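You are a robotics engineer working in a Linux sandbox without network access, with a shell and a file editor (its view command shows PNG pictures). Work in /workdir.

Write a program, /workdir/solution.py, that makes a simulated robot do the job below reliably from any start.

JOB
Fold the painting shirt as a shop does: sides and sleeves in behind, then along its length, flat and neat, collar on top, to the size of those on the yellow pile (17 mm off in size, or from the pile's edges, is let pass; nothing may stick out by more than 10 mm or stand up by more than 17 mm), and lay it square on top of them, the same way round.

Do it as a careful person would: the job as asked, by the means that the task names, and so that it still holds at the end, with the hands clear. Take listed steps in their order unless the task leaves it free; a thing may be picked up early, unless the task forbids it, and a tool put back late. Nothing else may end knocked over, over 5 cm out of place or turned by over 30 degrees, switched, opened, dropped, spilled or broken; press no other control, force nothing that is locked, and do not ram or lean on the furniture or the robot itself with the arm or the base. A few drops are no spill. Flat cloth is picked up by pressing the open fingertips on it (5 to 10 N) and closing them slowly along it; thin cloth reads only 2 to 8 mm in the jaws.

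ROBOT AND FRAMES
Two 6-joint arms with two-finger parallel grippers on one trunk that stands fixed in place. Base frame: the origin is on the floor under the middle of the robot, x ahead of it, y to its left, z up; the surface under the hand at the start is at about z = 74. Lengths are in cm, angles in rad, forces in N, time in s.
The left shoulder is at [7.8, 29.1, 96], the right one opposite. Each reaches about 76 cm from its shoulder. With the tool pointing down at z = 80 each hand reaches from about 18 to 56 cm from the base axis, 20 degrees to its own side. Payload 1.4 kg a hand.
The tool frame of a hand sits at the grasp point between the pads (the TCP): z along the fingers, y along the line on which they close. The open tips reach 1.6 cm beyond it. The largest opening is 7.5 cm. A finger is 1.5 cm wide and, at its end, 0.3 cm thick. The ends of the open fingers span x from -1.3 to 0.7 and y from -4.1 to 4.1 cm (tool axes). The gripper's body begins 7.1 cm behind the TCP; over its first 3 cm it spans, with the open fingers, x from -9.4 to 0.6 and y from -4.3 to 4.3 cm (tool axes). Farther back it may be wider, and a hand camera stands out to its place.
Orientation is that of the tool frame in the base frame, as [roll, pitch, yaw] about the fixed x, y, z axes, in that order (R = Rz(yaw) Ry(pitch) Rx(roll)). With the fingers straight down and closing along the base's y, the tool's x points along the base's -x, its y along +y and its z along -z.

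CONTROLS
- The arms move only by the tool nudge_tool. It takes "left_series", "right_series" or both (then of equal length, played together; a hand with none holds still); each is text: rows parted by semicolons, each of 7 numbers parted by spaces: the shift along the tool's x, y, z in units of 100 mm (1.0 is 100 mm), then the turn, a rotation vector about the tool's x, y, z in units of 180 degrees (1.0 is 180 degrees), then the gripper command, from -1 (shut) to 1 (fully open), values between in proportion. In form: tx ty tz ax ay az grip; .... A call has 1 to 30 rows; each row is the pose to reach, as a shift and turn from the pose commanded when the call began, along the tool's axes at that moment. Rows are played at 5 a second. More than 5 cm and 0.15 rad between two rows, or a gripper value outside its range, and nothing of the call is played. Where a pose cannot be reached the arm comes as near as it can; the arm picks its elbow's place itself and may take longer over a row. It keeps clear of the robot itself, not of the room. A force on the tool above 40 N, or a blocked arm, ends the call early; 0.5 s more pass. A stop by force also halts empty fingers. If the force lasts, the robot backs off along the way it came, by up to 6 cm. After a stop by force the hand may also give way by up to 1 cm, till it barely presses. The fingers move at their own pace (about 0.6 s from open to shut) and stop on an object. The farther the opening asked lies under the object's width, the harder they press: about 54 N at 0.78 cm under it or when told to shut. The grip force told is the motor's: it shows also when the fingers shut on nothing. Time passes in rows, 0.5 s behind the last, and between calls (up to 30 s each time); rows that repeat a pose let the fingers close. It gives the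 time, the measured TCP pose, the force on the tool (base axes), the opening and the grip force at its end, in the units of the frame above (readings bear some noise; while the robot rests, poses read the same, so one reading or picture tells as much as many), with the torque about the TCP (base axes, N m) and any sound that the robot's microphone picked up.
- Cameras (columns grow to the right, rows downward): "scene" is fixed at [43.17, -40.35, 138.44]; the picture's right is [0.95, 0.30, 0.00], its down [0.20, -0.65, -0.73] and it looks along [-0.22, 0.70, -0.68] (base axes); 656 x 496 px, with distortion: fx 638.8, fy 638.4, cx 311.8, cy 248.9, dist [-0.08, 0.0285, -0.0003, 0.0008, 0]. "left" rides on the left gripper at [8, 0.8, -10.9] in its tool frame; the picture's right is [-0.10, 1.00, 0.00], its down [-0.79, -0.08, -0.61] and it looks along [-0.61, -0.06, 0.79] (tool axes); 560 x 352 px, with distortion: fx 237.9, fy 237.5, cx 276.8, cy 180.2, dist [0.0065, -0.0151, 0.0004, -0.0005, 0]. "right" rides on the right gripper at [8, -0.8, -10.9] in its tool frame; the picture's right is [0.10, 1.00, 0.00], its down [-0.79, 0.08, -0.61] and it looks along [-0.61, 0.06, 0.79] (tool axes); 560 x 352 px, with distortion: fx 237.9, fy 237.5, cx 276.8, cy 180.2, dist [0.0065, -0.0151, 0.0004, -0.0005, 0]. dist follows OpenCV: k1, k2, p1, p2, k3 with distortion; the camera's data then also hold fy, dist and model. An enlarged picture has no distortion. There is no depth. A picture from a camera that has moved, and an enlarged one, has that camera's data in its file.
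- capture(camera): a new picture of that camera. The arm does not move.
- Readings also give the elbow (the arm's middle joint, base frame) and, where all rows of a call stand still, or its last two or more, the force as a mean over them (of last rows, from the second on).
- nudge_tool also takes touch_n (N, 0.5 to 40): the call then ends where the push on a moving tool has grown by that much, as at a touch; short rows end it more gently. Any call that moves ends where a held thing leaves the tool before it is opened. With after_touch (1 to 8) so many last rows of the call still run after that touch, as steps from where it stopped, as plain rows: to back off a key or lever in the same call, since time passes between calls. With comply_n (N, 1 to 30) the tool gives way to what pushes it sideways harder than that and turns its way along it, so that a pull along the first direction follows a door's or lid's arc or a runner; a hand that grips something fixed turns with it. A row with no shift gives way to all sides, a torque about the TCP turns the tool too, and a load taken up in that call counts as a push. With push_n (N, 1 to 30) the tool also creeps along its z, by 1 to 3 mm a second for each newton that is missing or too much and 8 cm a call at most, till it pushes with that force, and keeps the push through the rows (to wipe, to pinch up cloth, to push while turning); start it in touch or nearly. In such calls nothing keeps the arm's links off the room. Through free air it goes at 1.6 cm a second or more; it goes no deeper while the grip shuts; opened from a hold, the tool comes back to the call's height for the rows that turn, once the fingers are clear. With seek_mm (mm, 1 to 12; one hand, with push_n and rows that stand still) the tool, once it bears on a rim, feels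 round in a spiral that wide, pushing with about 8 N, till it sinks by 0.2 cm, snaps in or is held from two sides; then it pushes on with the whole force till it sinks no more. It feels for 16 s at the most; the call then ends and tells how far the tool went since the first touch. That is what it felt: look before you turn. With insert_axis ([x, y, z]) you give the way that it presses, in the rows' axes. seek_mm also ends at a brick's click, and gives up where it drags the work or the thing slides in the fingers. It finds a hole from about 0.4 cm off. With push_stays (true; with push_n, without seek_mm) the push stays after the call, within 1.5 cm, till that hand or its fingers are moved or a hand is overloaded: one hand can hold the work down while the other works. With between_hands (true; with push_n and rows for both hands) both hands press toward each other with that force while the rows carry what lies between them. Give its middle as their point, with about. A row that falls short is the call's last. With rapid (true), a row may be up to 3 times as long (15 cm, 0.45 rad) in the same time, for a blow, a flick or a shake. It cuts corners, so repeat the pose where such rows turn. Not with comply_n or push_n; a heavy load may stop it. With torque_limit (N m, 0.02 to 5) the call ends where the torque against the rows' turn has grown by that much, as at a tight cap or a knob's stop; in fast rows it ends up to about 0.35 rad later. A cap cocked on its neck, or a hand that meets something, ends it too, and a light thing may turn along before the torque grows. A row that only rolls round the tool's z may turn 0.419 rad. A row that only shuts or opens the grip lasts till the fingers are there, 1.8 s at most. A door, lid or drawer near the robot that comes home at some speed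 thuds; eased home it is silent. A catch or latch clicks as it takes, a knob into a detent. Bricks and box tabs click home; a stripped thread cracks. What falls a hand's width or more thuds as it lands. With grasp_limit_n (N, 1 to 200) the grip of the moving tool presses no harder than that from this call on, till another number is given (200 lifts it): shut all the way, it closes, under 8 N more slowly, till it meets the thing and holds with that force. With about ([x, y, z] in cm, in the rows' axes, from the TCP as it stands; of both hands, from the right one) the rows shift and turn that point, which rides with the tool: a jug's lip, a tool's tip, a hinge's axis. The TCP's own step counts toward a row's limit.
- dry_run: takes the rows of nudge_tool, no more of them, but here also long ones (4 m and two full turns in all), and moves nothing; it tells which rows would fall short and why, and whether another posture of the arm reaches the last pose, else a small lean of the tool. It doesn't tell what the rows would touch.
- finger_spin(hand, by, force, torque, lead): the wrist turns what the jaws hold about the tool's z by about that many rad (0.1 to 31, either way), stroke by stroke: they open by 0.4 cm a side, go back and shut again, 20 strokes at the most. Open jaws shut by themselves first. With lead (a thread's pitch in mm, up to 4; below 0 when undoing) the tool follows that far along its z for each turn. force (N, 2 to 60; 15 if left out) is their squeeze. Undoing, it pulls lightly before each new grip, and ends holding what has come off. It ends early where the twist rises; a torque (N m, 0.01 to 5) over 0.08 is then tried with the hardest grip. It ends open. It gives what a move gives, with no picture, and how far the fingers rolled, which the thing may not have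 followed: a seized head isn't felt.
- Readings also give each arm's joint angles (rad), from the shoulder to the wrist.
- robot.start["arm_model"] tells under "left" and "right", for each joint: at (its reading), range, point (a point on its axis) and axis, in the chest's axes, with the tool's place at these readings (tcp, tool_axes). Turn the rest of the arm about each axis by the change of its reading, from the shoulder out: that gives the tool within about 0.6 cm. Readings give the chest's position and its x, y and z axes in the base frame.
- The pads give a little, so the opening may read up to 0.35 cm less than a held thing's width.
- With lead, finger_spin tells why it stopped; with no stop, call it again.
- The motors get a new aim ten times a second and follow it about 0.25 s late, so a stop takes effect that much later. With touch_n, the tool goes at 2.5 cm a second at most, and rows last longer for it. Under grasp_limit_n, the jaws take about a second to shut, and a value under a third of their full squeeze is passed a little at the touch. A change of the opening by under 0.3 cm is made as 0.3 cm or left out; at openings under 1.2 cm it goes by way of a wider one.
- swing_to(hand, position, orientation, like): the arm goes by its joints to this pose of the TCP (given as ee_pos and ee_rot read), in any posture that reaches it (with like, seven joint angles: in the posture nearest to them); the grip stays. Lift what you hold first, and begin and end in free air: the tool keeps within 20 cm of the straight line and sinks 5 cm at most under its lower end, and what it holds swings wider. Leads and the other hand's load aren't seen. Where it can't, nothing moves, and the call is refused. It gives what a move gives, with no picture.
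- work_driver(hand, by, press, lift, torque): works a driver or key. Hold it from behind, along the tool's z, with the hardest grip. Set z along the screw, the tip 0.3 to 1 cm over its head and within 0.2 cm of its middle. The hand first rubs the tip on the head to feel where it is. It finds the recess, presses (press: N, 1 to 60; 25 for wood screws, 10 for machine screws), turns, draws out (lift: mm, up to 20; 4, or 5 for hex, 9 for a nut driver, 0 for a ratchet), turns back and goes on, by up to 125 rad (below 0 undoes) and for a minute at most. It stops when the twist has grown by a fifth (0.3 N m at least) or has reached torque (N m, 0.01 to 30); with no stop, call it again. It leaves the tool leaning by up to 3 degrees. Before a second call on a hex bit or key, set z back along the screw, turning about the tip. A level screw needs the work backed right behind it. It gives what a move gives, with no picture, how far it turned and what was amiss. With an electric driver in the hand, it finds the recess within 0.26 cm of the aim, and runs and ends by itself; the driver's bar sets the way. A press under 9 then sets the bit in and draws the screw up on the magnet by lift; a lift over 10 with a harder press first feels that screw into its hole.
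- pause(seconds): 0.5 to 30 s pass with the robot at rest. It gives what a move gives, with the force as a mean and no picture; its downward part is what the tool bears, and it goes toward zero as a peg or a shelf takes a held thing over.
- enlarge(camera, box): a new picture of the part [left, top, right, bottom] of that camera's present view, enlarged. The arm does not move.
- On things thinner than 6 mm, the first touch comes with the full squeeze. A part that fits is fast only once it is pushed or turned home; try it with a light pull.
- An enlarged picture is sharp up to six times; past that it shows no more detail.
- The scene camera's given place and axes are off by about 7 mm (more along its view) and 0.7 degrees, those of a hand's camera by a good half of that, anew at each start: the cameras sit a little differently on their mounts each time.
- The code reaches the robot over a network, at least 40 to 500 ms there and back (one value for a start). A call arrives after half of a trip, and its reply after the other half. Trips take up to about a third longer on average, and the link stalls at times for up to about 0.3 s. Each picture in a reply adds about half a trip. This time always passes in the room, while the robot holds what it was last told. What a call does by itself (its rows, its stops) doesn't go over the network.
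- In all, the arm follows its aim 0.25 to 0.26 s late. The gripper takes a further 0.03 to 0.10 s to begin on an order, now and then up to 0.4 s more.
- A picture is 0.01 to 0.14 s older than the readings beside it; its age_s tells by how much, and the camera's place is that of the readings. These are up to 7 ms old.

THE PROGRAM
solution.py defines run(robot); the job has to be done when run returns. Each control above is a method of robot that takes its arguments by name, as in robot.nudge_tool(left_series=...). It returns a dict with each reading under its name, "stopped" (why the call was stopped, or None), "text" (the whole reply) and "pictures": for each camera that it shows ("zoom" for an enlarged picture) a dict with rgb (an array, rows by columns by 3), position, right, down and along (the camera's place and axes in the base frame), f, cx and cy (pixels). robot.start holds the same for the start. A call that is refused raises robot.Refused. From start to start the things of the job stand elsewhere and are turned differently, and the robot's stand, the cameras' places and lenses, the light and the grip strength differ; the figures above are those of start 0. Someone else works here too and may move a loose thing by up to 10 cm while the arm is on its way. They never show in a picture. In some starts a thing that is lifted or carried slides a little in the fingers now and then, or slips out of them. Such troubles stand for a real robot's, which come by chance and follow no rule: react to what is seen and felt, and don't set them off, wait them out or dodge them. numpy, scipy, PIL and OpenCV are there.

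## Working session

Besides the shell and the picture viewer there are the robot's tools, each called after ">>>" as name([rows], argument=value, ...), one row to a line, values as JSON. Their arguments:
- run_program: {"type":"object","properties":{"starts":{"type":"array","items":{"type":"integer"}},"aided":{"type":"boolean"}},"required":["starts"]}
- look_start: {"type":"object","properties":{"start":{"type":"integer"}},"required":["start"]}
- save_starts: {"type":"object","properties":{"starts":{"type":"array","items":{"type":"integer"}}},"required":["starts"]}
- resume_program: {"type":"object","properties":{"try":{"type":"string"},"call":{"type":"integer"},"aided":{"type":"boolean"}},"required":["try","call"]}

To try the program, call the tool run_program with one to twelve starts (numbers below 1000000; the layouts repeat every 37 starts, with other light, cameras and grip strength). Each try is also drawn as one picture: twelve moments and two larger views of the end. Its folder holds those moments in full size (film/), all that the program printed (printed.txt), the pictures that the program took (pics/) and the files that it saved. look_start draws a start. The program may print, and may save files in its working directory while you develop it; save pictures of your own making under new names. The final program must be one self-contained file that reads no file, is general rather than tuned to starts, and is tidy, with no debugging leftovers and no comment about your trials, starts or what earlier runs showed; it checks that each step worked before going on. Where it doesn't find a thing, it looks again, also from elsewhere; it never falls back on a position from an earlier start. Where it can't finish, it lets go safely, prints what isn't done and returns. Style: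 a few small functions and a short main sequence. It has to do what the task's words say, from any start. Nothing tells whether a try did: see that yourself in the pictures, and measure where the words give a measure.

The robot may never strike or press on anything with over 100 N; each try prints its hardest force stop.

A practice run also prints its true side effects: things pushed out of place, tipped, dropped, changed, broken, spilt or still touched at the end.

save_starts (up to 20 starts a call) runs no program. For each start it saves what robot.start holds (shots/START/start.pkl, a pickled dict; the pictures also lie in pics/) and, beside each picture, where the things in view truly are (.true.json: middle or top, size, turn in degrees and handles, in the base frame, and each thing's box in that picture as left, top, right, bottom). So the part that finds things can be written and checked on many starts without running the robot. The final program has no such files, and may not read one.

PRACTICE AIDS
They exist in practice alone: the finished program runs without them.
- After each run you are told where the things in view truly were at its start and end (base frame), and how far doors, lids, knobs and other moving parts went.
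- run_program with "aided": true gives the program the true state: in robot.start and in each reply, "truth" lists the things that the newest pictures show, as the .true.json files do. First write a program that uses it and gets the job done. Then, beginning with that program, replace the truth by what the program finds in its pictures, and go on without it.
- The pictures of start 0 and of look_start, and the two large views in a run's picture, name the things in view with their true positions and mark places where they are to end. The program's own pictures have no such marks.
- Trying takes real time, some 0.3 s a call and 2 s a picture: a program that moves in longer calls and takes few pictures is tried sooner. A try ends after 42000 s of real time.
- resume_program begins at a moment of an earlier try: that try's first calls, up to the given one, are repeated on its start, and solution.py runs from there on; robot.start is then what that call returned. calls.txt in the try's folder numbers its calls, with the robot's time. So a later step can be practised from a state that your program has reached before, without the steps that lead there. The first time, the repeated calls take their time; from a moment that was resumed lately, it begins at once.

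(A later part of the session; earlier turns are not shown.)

View /workdir/pics/U.png

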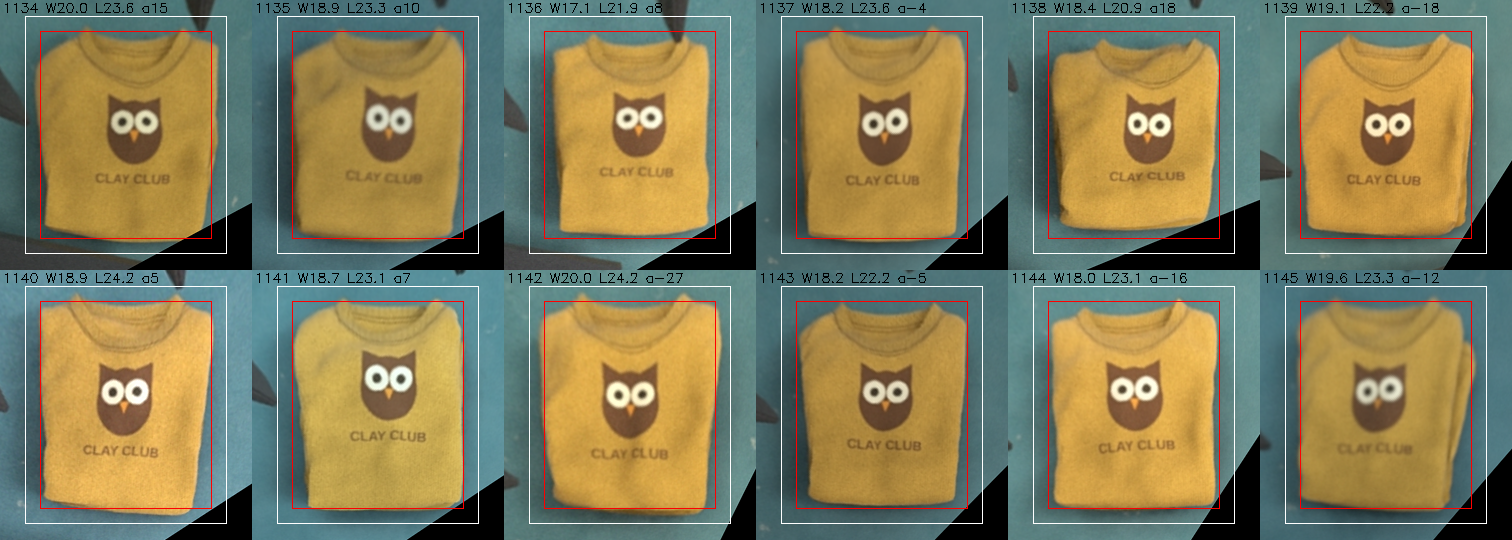

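>>> run_program(starts=[1146,1147,1148,1149,1150,1151,1152,1153,1154,1155,1156,1157])

```text
start 1146: the program ran to its end; ended at 277 s after 165 calls; force stops 0; side effects: none; picture: runs/051_start1146/film.png
truly, at the start (base frame, cm): painting shirt middle [50.1, 7.1, 74.2], its own corners (two of the hem, then the upper outer ends) [[28.7, 26.0, 74.2], [25.4, -7.2, 74.2], [59.0, -19.1, 74.3], [63.9, 31.1, 74.3]], the middle of its top edge [70.3, 5.2, 74.2], 100% lying open; folded painting shirt middle [44.0, -39.5, 77.1], turned -64.0 degrees; folded painting shirt middle [44.7, -39.0, 75.0], turned -67.0 degrees
truly, at the end (base frame, cm): painting shirt middle [42.4, -40.6, 79.3], its own corners (two of the hem, then the upper outer ends) [[49.8, -33.3, 78.6], [53.1, -40.6, 78.7], [43.5, -34.3, 79.7], [48.3, -40.5, 78.8]], the middle of its top edge [52.4, -36.3, 78.4], 27% lying open; folded painting shirt middle [43.3, -39.8, 77.1], turned -68.0 degrees; folded painting shirt middle [44.5, -39.4, 75.0], turned -68.0 degrees
The pile with the shirt on it measures 22.4 by 19.5 cm.

start 1147: the program ran to its end; ended at 279 s after 166 calls; force stops 0; side effects: none; picture: runs/051_start1147/film.png
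truly, at the start (base frame, cm): painting shirt middle [44.9, 9.9, 74.2], its own corners (two of the hem, then the upper outer ends) [[18.2, 20.0, 74.2], [26.8, -12.2, 74.2], [62.5, -11.6, 74.3], [49.5, 37.2, 74.3]], the middle of its top edge [64.5, 15.1, 74.2], 100% lying open; folded painting shirt middle [33.3, -36.1, 77.1], turned -114.0 degrees; folded painting shirt middle [34.2, -35.6, 75.0], turned -116.0 degrees
truly, at the end (base frame, cm): painting shirt middle [33.5, -36.1, 79.3], its own corners (two of the hem, then the upper outer ends) [[42.8, -37.4, 78.6], [38.1, -41.1, 78.3], [39.9, -32.2, 79.9], [37.2, -42.5, 79.3]], the middle of its top edge [43.5, -42.3, 78.3], 27% lying open; folded painting shirt middle [34.1, -36.1, 77.1], turned -116.0 degrees; folded painting shirt middle [34.9, -35.9, 75.0], turned -116.0 degrees
The pile with the shirt on it measures 22.7 by 18.9 cm.

start 1148: the program ran to its end; ended at 311 s after 169 calls; force stops 0; side effects: none; picture: runs/051_start1148/film.png
truly, at the start (base frame, cm): painting shirt middle [42.0, -0.6, 74.2], its own corners (two of the hem, then the upper outer ends) [[19.7, 17.1, 74.2], [18.1, -16.1, 74.2], [52.2, -26.4, 74.3], [54.7, 24.0, 74.3]], the middle of its top edge [62.3, -1.6, 74.2], 100% lying open; folded painting shirt middle [41.2, -46.1, 77.1], turned -103.0 degrees; folded painting shirt middle [42.2, -46.2, 75.0], turned -105.0 degrees
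truly, at the end (base frame, cm): painting shirt middle [41.0, -45.3, 79.3], its own corners (two of the hem, then the upper outer ends) [[48.5, -43.4, 78.8], [49.5, -47.4, 79.0], [48.1, -41.7, 80.6], [46.9, -50.9, 79.2]], the middle of its top edge [51.2, -47.0, 78.3], 26% lying open; folded painting shirt middle [41.7, -46.0, 77.1], turned -103.0 degrees; folded painting shirt middle [42.6, -46.3, 75.0], turned -105.0 degrees
The pile with the shirt on it measures 22.8 by 19.2 cm.

start 1149: the program ran to its end; ended at 365 s after 170 calls; force stops 0; side effects: none; picture: runs/051_start1149/film.png
truly, at the start (base frame, cm): painting shirt middle [46.4, -3.0, 74.2], its own corners (two of the hem, then the upper outer ends) [[21.4, 10.7, 74.2], [25.5, -22.4, 74.2], [60.9, -26.7, 74.3], [54.7, 23.4, 74.3]], the middle of its top edge [66.5, -0.6, 74.2], 100% lying open; folded painting shirt middle [32.7, -49.2, 77.1], turned -85.0 degrees; folded painting shirt middle [33.9, -48.5, 75.0], turned -87.0 degrees
truly, at the end (base frame, cm): painting shirt middle [32.0, -49.0, 79.4], its own corners (two of the hem, then the upper outer ends) [[41.5, -45.0, 78.5], [40.5, -51.3, 78.5], [35.5, -44.2, 79.6], [35.6, -53.6, 79.4]], the middle of its top edge [43.6, -48.7, 78.3], 26% lying open; folded painting shirt middle [32.9, -48.9, 77.1], turned -88.0 degrees; folded painting shirt middle [34.1, -48.3, 75.0], turned -88.0 degrees
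The pile with the shirt on it measures 22.9 by 18.3 cm.

start 1150: the program ran to its end; ended at 277 s after 171 calls; force stops 0; side effects: none; picture: runs/051_start1150/film.png
truly, at the start (base frame, cm): painting shirt middle [43.5, -10.2, 74.2], its own corners (two of the hem, then the upper outer ends) [[19.5, 5.2, 74.2], [21.3, -28.1, 74.2], [56.4, -34.7, 74.3], [53.6, 15.7, 74.3]], the middle of its top edge [63.8, -9.0, 74.2], 100% lying open; folded painting shirt middle [36.2, -46.3, 77.1], turned -106.0 degrees; folded painting shirt middle [37.2, -46.2, 75.0], turned -108.0 degrees
truly, at the end (base frame, cm): painting shirt middle [36.6, -45.7, 79.4], its own corners (two of the hem, then the upper outer ends) [[46.3, -46.5, 78.4], [43.8, -48.0, 78.9], [43.1, -41.0, 80.1], [41.7, -52.1, 79.8]], the middle of its top edge [47.0, -48.4, 78.4], 26% lying open; folded painting shirt middle [37.1, -46.1, 77.1], turned -108.0 degrees; folded painting shirt middle [38.0, -46.2, 75.0], turned -108.0 degrees
The pile with the shirt on it measures 22.5 by 18.7 cm.

start 1151: the program ran to its end; ended at 264 s after 161 calls; force stops 0; side effects: none; picture: runs/051_start1151/film.png
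truly, at the start (base frame, cm): painting shirt middle [51.6, 15.1, 74.2], its own corners (two of the hem, then the upper outer ends) [[28.1, 31.3, 74.2], [28.8, -2.0, 74.2], [63.6, -9.9, 74.3], [62.6, 40.6, 74.3]], the middle of its top edge [71.9, 15.5, 74.2], 100% lying open; folded painting shirt middle [38.6, -28.6, 77.1], turned -60.0 degrees; folded painting shirt middle [39.2, -28.1, 75.0], turned -62.0 degrees
truly, at the end (base frame, cm): painting shirt middle [37.3, -30.1, 79.4], its own corners (two of the hem, then the upper outer ends) [[44.1, -23.5, 78.4], [46.9, -27.9, 78.7], [37.7, -23.9, 79.0], [41.6, -32.8, 79.5]], the middle of its top edge [47.8, -26.7, 78.3], 26% lying open; folded painting shirt middle [37.8, -29.1, 77.1], turned -63.0 degrees; folded painting shirt middle [38.5, -28.7, 75.0], turned -64.0 degrees
The pile with the shirt on it measures 22.8 by 19.3 cm.

start 1152: the program ran to its end; ended at 288 s after 169 calls; force stops 0; side effects: none; picture: runs/051_start1152/film.png
truly, at the start (base frame, cm): painting shirt middle [52.3, -6.6, 74.2], its own corners (two of the hem, then the upper outer ends) [[27.1, 6.8, 74.2], [31.6, -26.2, 74.2], [67.1, -30.1, 74.3], [60.3, 19.9, 74.3]], the middle of its top edge [72.4, -3.9, 74.2], 100% lying open; folded painting shirt middle [40.0, -48.8, 77.1], turned -114.0 degrees; folded painting shirt middle [40.9, -48.4, 75.0], turned -117.0 degrees
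truly, at the end (base frame, cm): painting shirt middle [40.8, -48.3, 79.3], its own corners (two of the hem, then the upper outer ends) [[51.1, -51.0, 78.8], [48.3, -55.1, 78.7], [46.5, -44.4, 79.7], [42.4, -55.2, 79.5]], the middle of its top edge [51.2, -52.6, 78.7], 26% lying open; folded painting shirt middle [41.5, -49.1, 77.1], turned -116.0 degrees; folded painting shirt middle [42.4, -48.8, 75.0], turned -116.0 degrees
The pile with the shirt on it measures 22.0 by 18.5 cm.

start 1153: the program ran to its end; ended at 274 s after 165 calls; force stops 0; side effects: none; picture: runs/051_start1153/film.png
truly, at the start (base frame, cm): painting shirt middle [46.9, 5.5, 74.2], its own corners (two of the hem, then the upper outer ends) [[24.2, 22.7, 74.2], [23.3, -10.5, 74.2], [57.7, -20.0, 74.3], [59.0, 30.4, 74.3]], the middle of its top edge [67.2, 5.0, 74.2], 100% lying open; folded painting shirt middle [44.1, -38.4, 77.1], turned -95.0 degrees; folded painting shirt middle [45.1, -38.5, 75.0], turned -97.0 degrees
truly, at the end (base frame, cm): painting shirt middle [44.0, -38.1, 79.3], its own corners (two of the hem, then the upper outer ends) [[52.7, -35.7, 78.6], [51.7, -43.5, 78.5], [48.1, -32.5, 80.2], [47.0, -43.7, 79.1]], the middle of its top edge [55.7, -38.8, 78.3], 27% lying open; folded painting shirt middle [45.2, -38.4, 77.1], turned -97.0 degrees; folded painting shirt middle [46.2, -38.7, 75.0], turned -97.0 degrees
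The pile with the shirt on it measures 23.3 by 19.2 cm.

start 1154: the program ran to its end; ended at 256 s after 134 calls; force stops 0; side effects: none; picture: runs/051_start1154/film.png
truly, at the start (base frame, cm): painting shirt middle [44.4, 13.0, 74.2], its own corners (two of the hem, then the upper outer ends) [[22.4, 31.1, 74.2], [20.2, -2.1, 74.2], [54.2, -13.0, 74.3], [57.5, 37.4, 74.3]], the middle of its top edge [64.6, 11.6, 74.2], 100% lying open; folded painting shirt middle [32.8, -21.8, 77.1], turned -91.0 degrees; folded painting shirt middle [33.8, -21.6, 75.0], turned -94.0 degrees
truly, at the end (base frame, cm): painting shirt middle [31.9, -22.0, 79.3], its own corners (two of the hem, then the upper outer ends) [[39.4, -21.3, 78.3], [40.8, -23.2, 78.8], [36.1, -18.1, 79.5], [35.2, -29.0, 79.3]], the middle of its top edge [42.5, -21.7, 78.3], 27% lying open; folded painting shirt middle [32.8, -21.8, 77.1], turned -91.0 degrees; folded painting shirt middle [33.8, -21.6, 75.0], turned -94.0 degrees
The pile with the shirt on it measures 22.8 by 18.6 cm.

start 1155: the program ran to its end; ended at 310 s after 170 calls; force stops 0; side effects: none; picture: runs/051_start1155/film.png
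truly, at the start (base frame, cm): painting shirt middle [47.2, 1.3, 74.2], its own corners (two of the hem, then the upper outer ends) [[19.1, 6.1, 74.2], [33.6, -23.8, 74.2], [68.5, -16.4, 74.3], [46.5, 29.0, 74.3]], the middle of its top edge [65.4, 10.1, 74.2], 100% lying open; folded painting shirt middle [34.0, -45.3, 77.1], turned -120.0 degrees; folded painting shirt middle [34.8, -45.0, 75.0], turned -123.0 degrees
truly, at the end (base frame, cm): painting shirt middle [34.9, -45.6, 79.4], its own corners (two of the hem, then the upper outer ends) [[42.6, -47.7, 79.6], [42.5, -53.2, 78.6], [40.4, -42.3, 80.3], [36.6, -48.2, 80.0]], the middle of its top edge [43.9, -51.8, 78.3], 26% lying open; folded painting shirt middle [35.6, -45.7, 77.1], turned -120.0 degrees; folded painting shirt middle [36.4, -45.6, 75.0], turned -121.0 degrees
The pile with the shirt on it measures 22.6 by 18.6 cm.

start 1156: the program ran to its end; ended at 278 s after 176 calls; force stops 0; side effects: none; picture: runs/051_start1156/film.png
truly, at the start (base frame, cm): painting shirt middle [44.8, 6.6, 74.2], its own corners (two of the hem, then the upper outer ends) [[23.1, 25.0, 74.2], [20.4, -8.2, 74.2], [54.2, -19.5, 74.3], [58.3, 30.8, 74.3]], the middle of its top edge [65.0, 4.9, 74.2], 100% lying open; folded painting shirt middle [33.3, -33.6, 77.1], turned -81.0 degrees; folded painting shirt middle [34.4, -32.5, 75.0], turned -84.0 degrees
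truly, at the end (base frame, cm): painting shirt middle [32.4, -33.2, 79.3], its own corners (two of the hem, then the upper outer ends) [[41.9, -27.3, 78.8], [40.3, -38.1, 78.6], [35.4, -28.4, 79.4], [35.4, -37.7, 78.9]], the middle of its top edge [44.4, -31.3, 78.3], 27% lying open; folded painting shirt middle [33.5, -33.4, 77.1], turned -85.0 degrees; folded painting shirt middle [34.7, -32.6, 75.0], turned -86.0 degrees
The pile with the shirt on it measures 23.0 by 19.8 cm.

start 1157: the program ran to its end; ended at 283 s after 173 calls; force stops 0; side effects: none; picture: runs/051_start1157/film.png
truly, at the start (base frame, cm): painting shirt middle [43.8, 2.5, 74.2], its own corners (two of the hem, then the upper outer ends) [[22.2, 21.2, 74.2], [19.3, -12.0, 74.2], [53.0, -23.6, 74.3], [57.4, 26.7, 74.3]], the middle of its top edge [64.0, 0.8, 74.2], 100% lying open; folded painting shirt middle [37.6, -37.9, 77.1], turned -73.0 degrees; folded painting shirt middle [38.6, -36.8, 75.0], turned -76.0 degrees
truly, at the end (base frame, cm): painting shirt middle [35.6, -38.6, 79.3], its own corners (two of the hem, then the upper outer ends) [[44.3, -35.6, 78.8], [43.7, -39.3, 78.5], [37.3, -32.3, 79.5], [38.8, -41.1, 79.6]], the middle of its top edge [47.2, -36.4, 78.3], 28% lying open; folded painting shirt middle [36.4, -38.0, 77.1], turned -76.0 degrees; folded painting shirt middle [37.3, -37.0, 75.0], turned -77.0 degrees
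The pile with the shirt on it measures 22.7 by 19.5 cm.
```

```bash
cd /workdir && OMP_NUM_THREADS=1 python un.py 051; cmp solution.py old/final_050.py && echo same; cat runs/05[01]_*/printed.txt | grep -v "^The pile with"; grep -n -E "open\(|pickle|imread|imwrite|truth|DEBUG" solution.py
```

```text
same
Not done: folding the shirt onto the pile; the shirt reaches too far over the pile's edges.
```

View /workdir/pics/U.png

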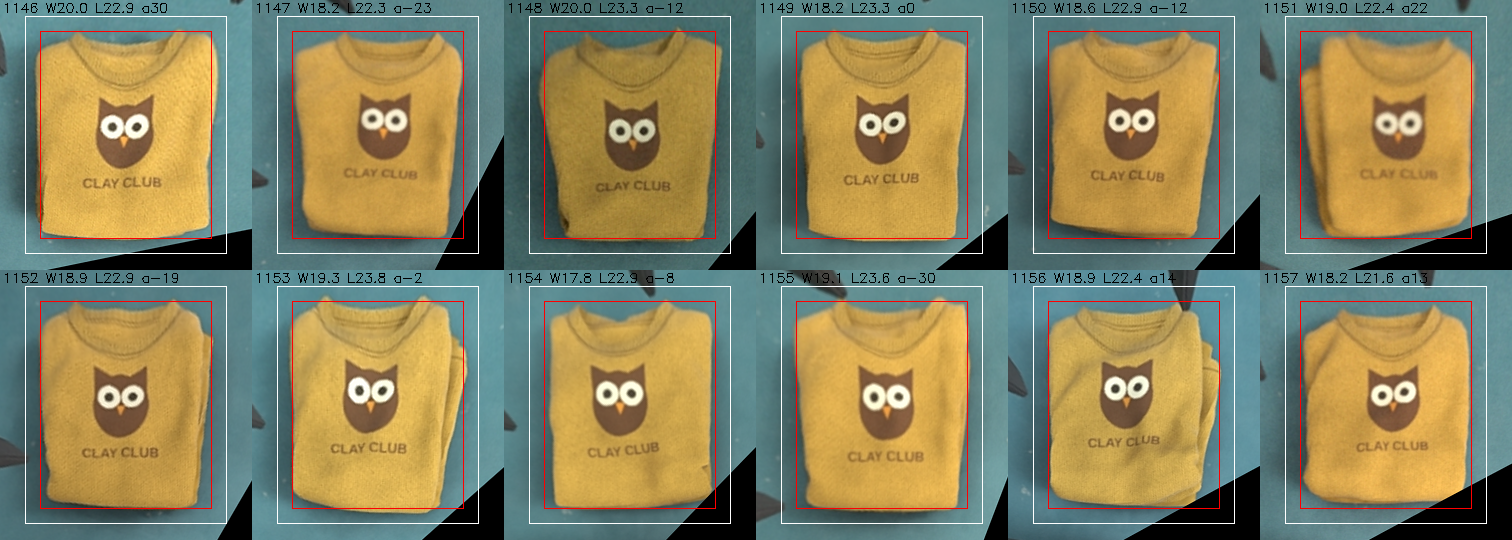

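```bash
cd /workdir; ls; cmp solution.py old/final_050.py && echo same; wc solution.py; ls runs | tail -30; cat un.py
```

```text
D.pkl
D3.pkl
ab.py
all.sh
bl.py
build.py
cen.py
common.py
cor.py
crop.py
dbuild.sh
dif.py
dold.py
dp.py
dsol.py
ed.py
fa.py
fin.py
final.py
ft.py
g1.py
g2.py
hv.npy
hv.py
kin.py
lean.py
lean.txt
lean2.py
lv.py
m0.txt
m1.txt
m2.txt
m3.txt
mkstate32.py
mkviews.py
mock.py
mont.py
off.py
old
pb.py
pics
pl.py
raw.py
reg.py
reg.txt
reg2.py
reg3.py
rl.py
runs
seq.py
shots
side.py
sk2.py
skew.npy
skew.py
solution.py
sq.sh
sq1.sh
src
st36.pkl
start0
summ.py
sz.py
t1.py
t10.py
t11.py
t12.py
t13.py
t14.py
t15.py
t16.py
t17.py
t18.py
t2.py
t4.py
t5.py
t6.py
t7.py
t8.py
t9.py
tops.sh
un.py
undef.py
vis.py
wb.npy
wb.py
wb2.py
same
 1177  6769 53088 solution.py
049_start4336
049_start4352
049_start4373
049_start4410
049_start4447
049_start4484
050_start1134
050_start1135
050_start1136
050_start1137
050_start1138
050_start1139
050_start1140
050_start1141
050_start1142
050_start1143
050_start1144
050_start1145
051_start1146
051_start1147
051_start1148
051_start1149
051_start1150
051_start1151
051_start1152
051_start1153
051_start1154
051_start1155
051_start1156
051_start1157
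"un.py RUN: the last two hand pictures of each unaided try, rectified and centred on the packet"
import sys,glob,json,cv2,numpy as np,dsol as s
from fin import rect
from scipy import ndimage as ndi
k,h=9,15; A=[];B=[]
for d in sorted(glob.glob(f'/workdir/runs/{sys.argv[1]}_*')):
    fs=sorted(glob.glob(d+'/pics/*_right.png')+glob.glob(d+'/pics/*_left.png'))[-2:]; out=[]
    for f in fs:
        p=json.load(open(f[:-3]+'json')); p['rgb']=cv2.imread(f)[...,::-1].copy(); cam=s.given_pose(p)
        e=s.on_plane(s.eye_sights(p),cam,80.2); F=s.Frame(*np.median(e,0)[:2],0)
        for i in range(3):
            im=rect(cam,p,F,79.3,k,h+3*(i==0)); m=ndi.binary_fill_holes(s.colours(dict(rgb=im[...,::-1]))[0]); l=ndi.label(m)[0]; m=ndi.binary_erosion(l==l[l.shape[0]//2,l.shape[1]//2])
            (x,y),(w,L),a=cv2.minAreaRect(np.argwhere(m)[:,::-1].astype(np.float32))
            while a>45: a,w,L=a-90,L,w
            while a<-45: a,w,L=a+90,L,w
            if i<2: F=F.moved((l.shape[0]/2-y)/k,(l.shape[1]/2-x)/k,-np.radians(a))
        for g,c in ((0,(0,0,255)),(1.7,(255,255,255))): cv2.rectangle(im,(int((h-1-9.45-g)*k),int((h-11.45-g)*k)),(int((h-1+9.45+g)*k),int((h+11.45+g)*k)),c)
        cv2.putText(im,'%s W%.1f L%.1f a%.0f'%(d.split('start')[-1],w/k,L/k,np.degrees(F.angle)),(2,12),0,.45,(0,0,0),1); out.append(im)
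    A.append(out[0]); B.append(out[1])
for X in (A,B): X+=[A[0]*0]*(-len(X)%6)
cv2.imwrite('/workdir/pics/U.png',np.vstack([np.hstack(X[i:i+6]) for i in range(0,len(A),6) for X in ((A,B) if len(sys.argv)>2 else (A,))]))
```

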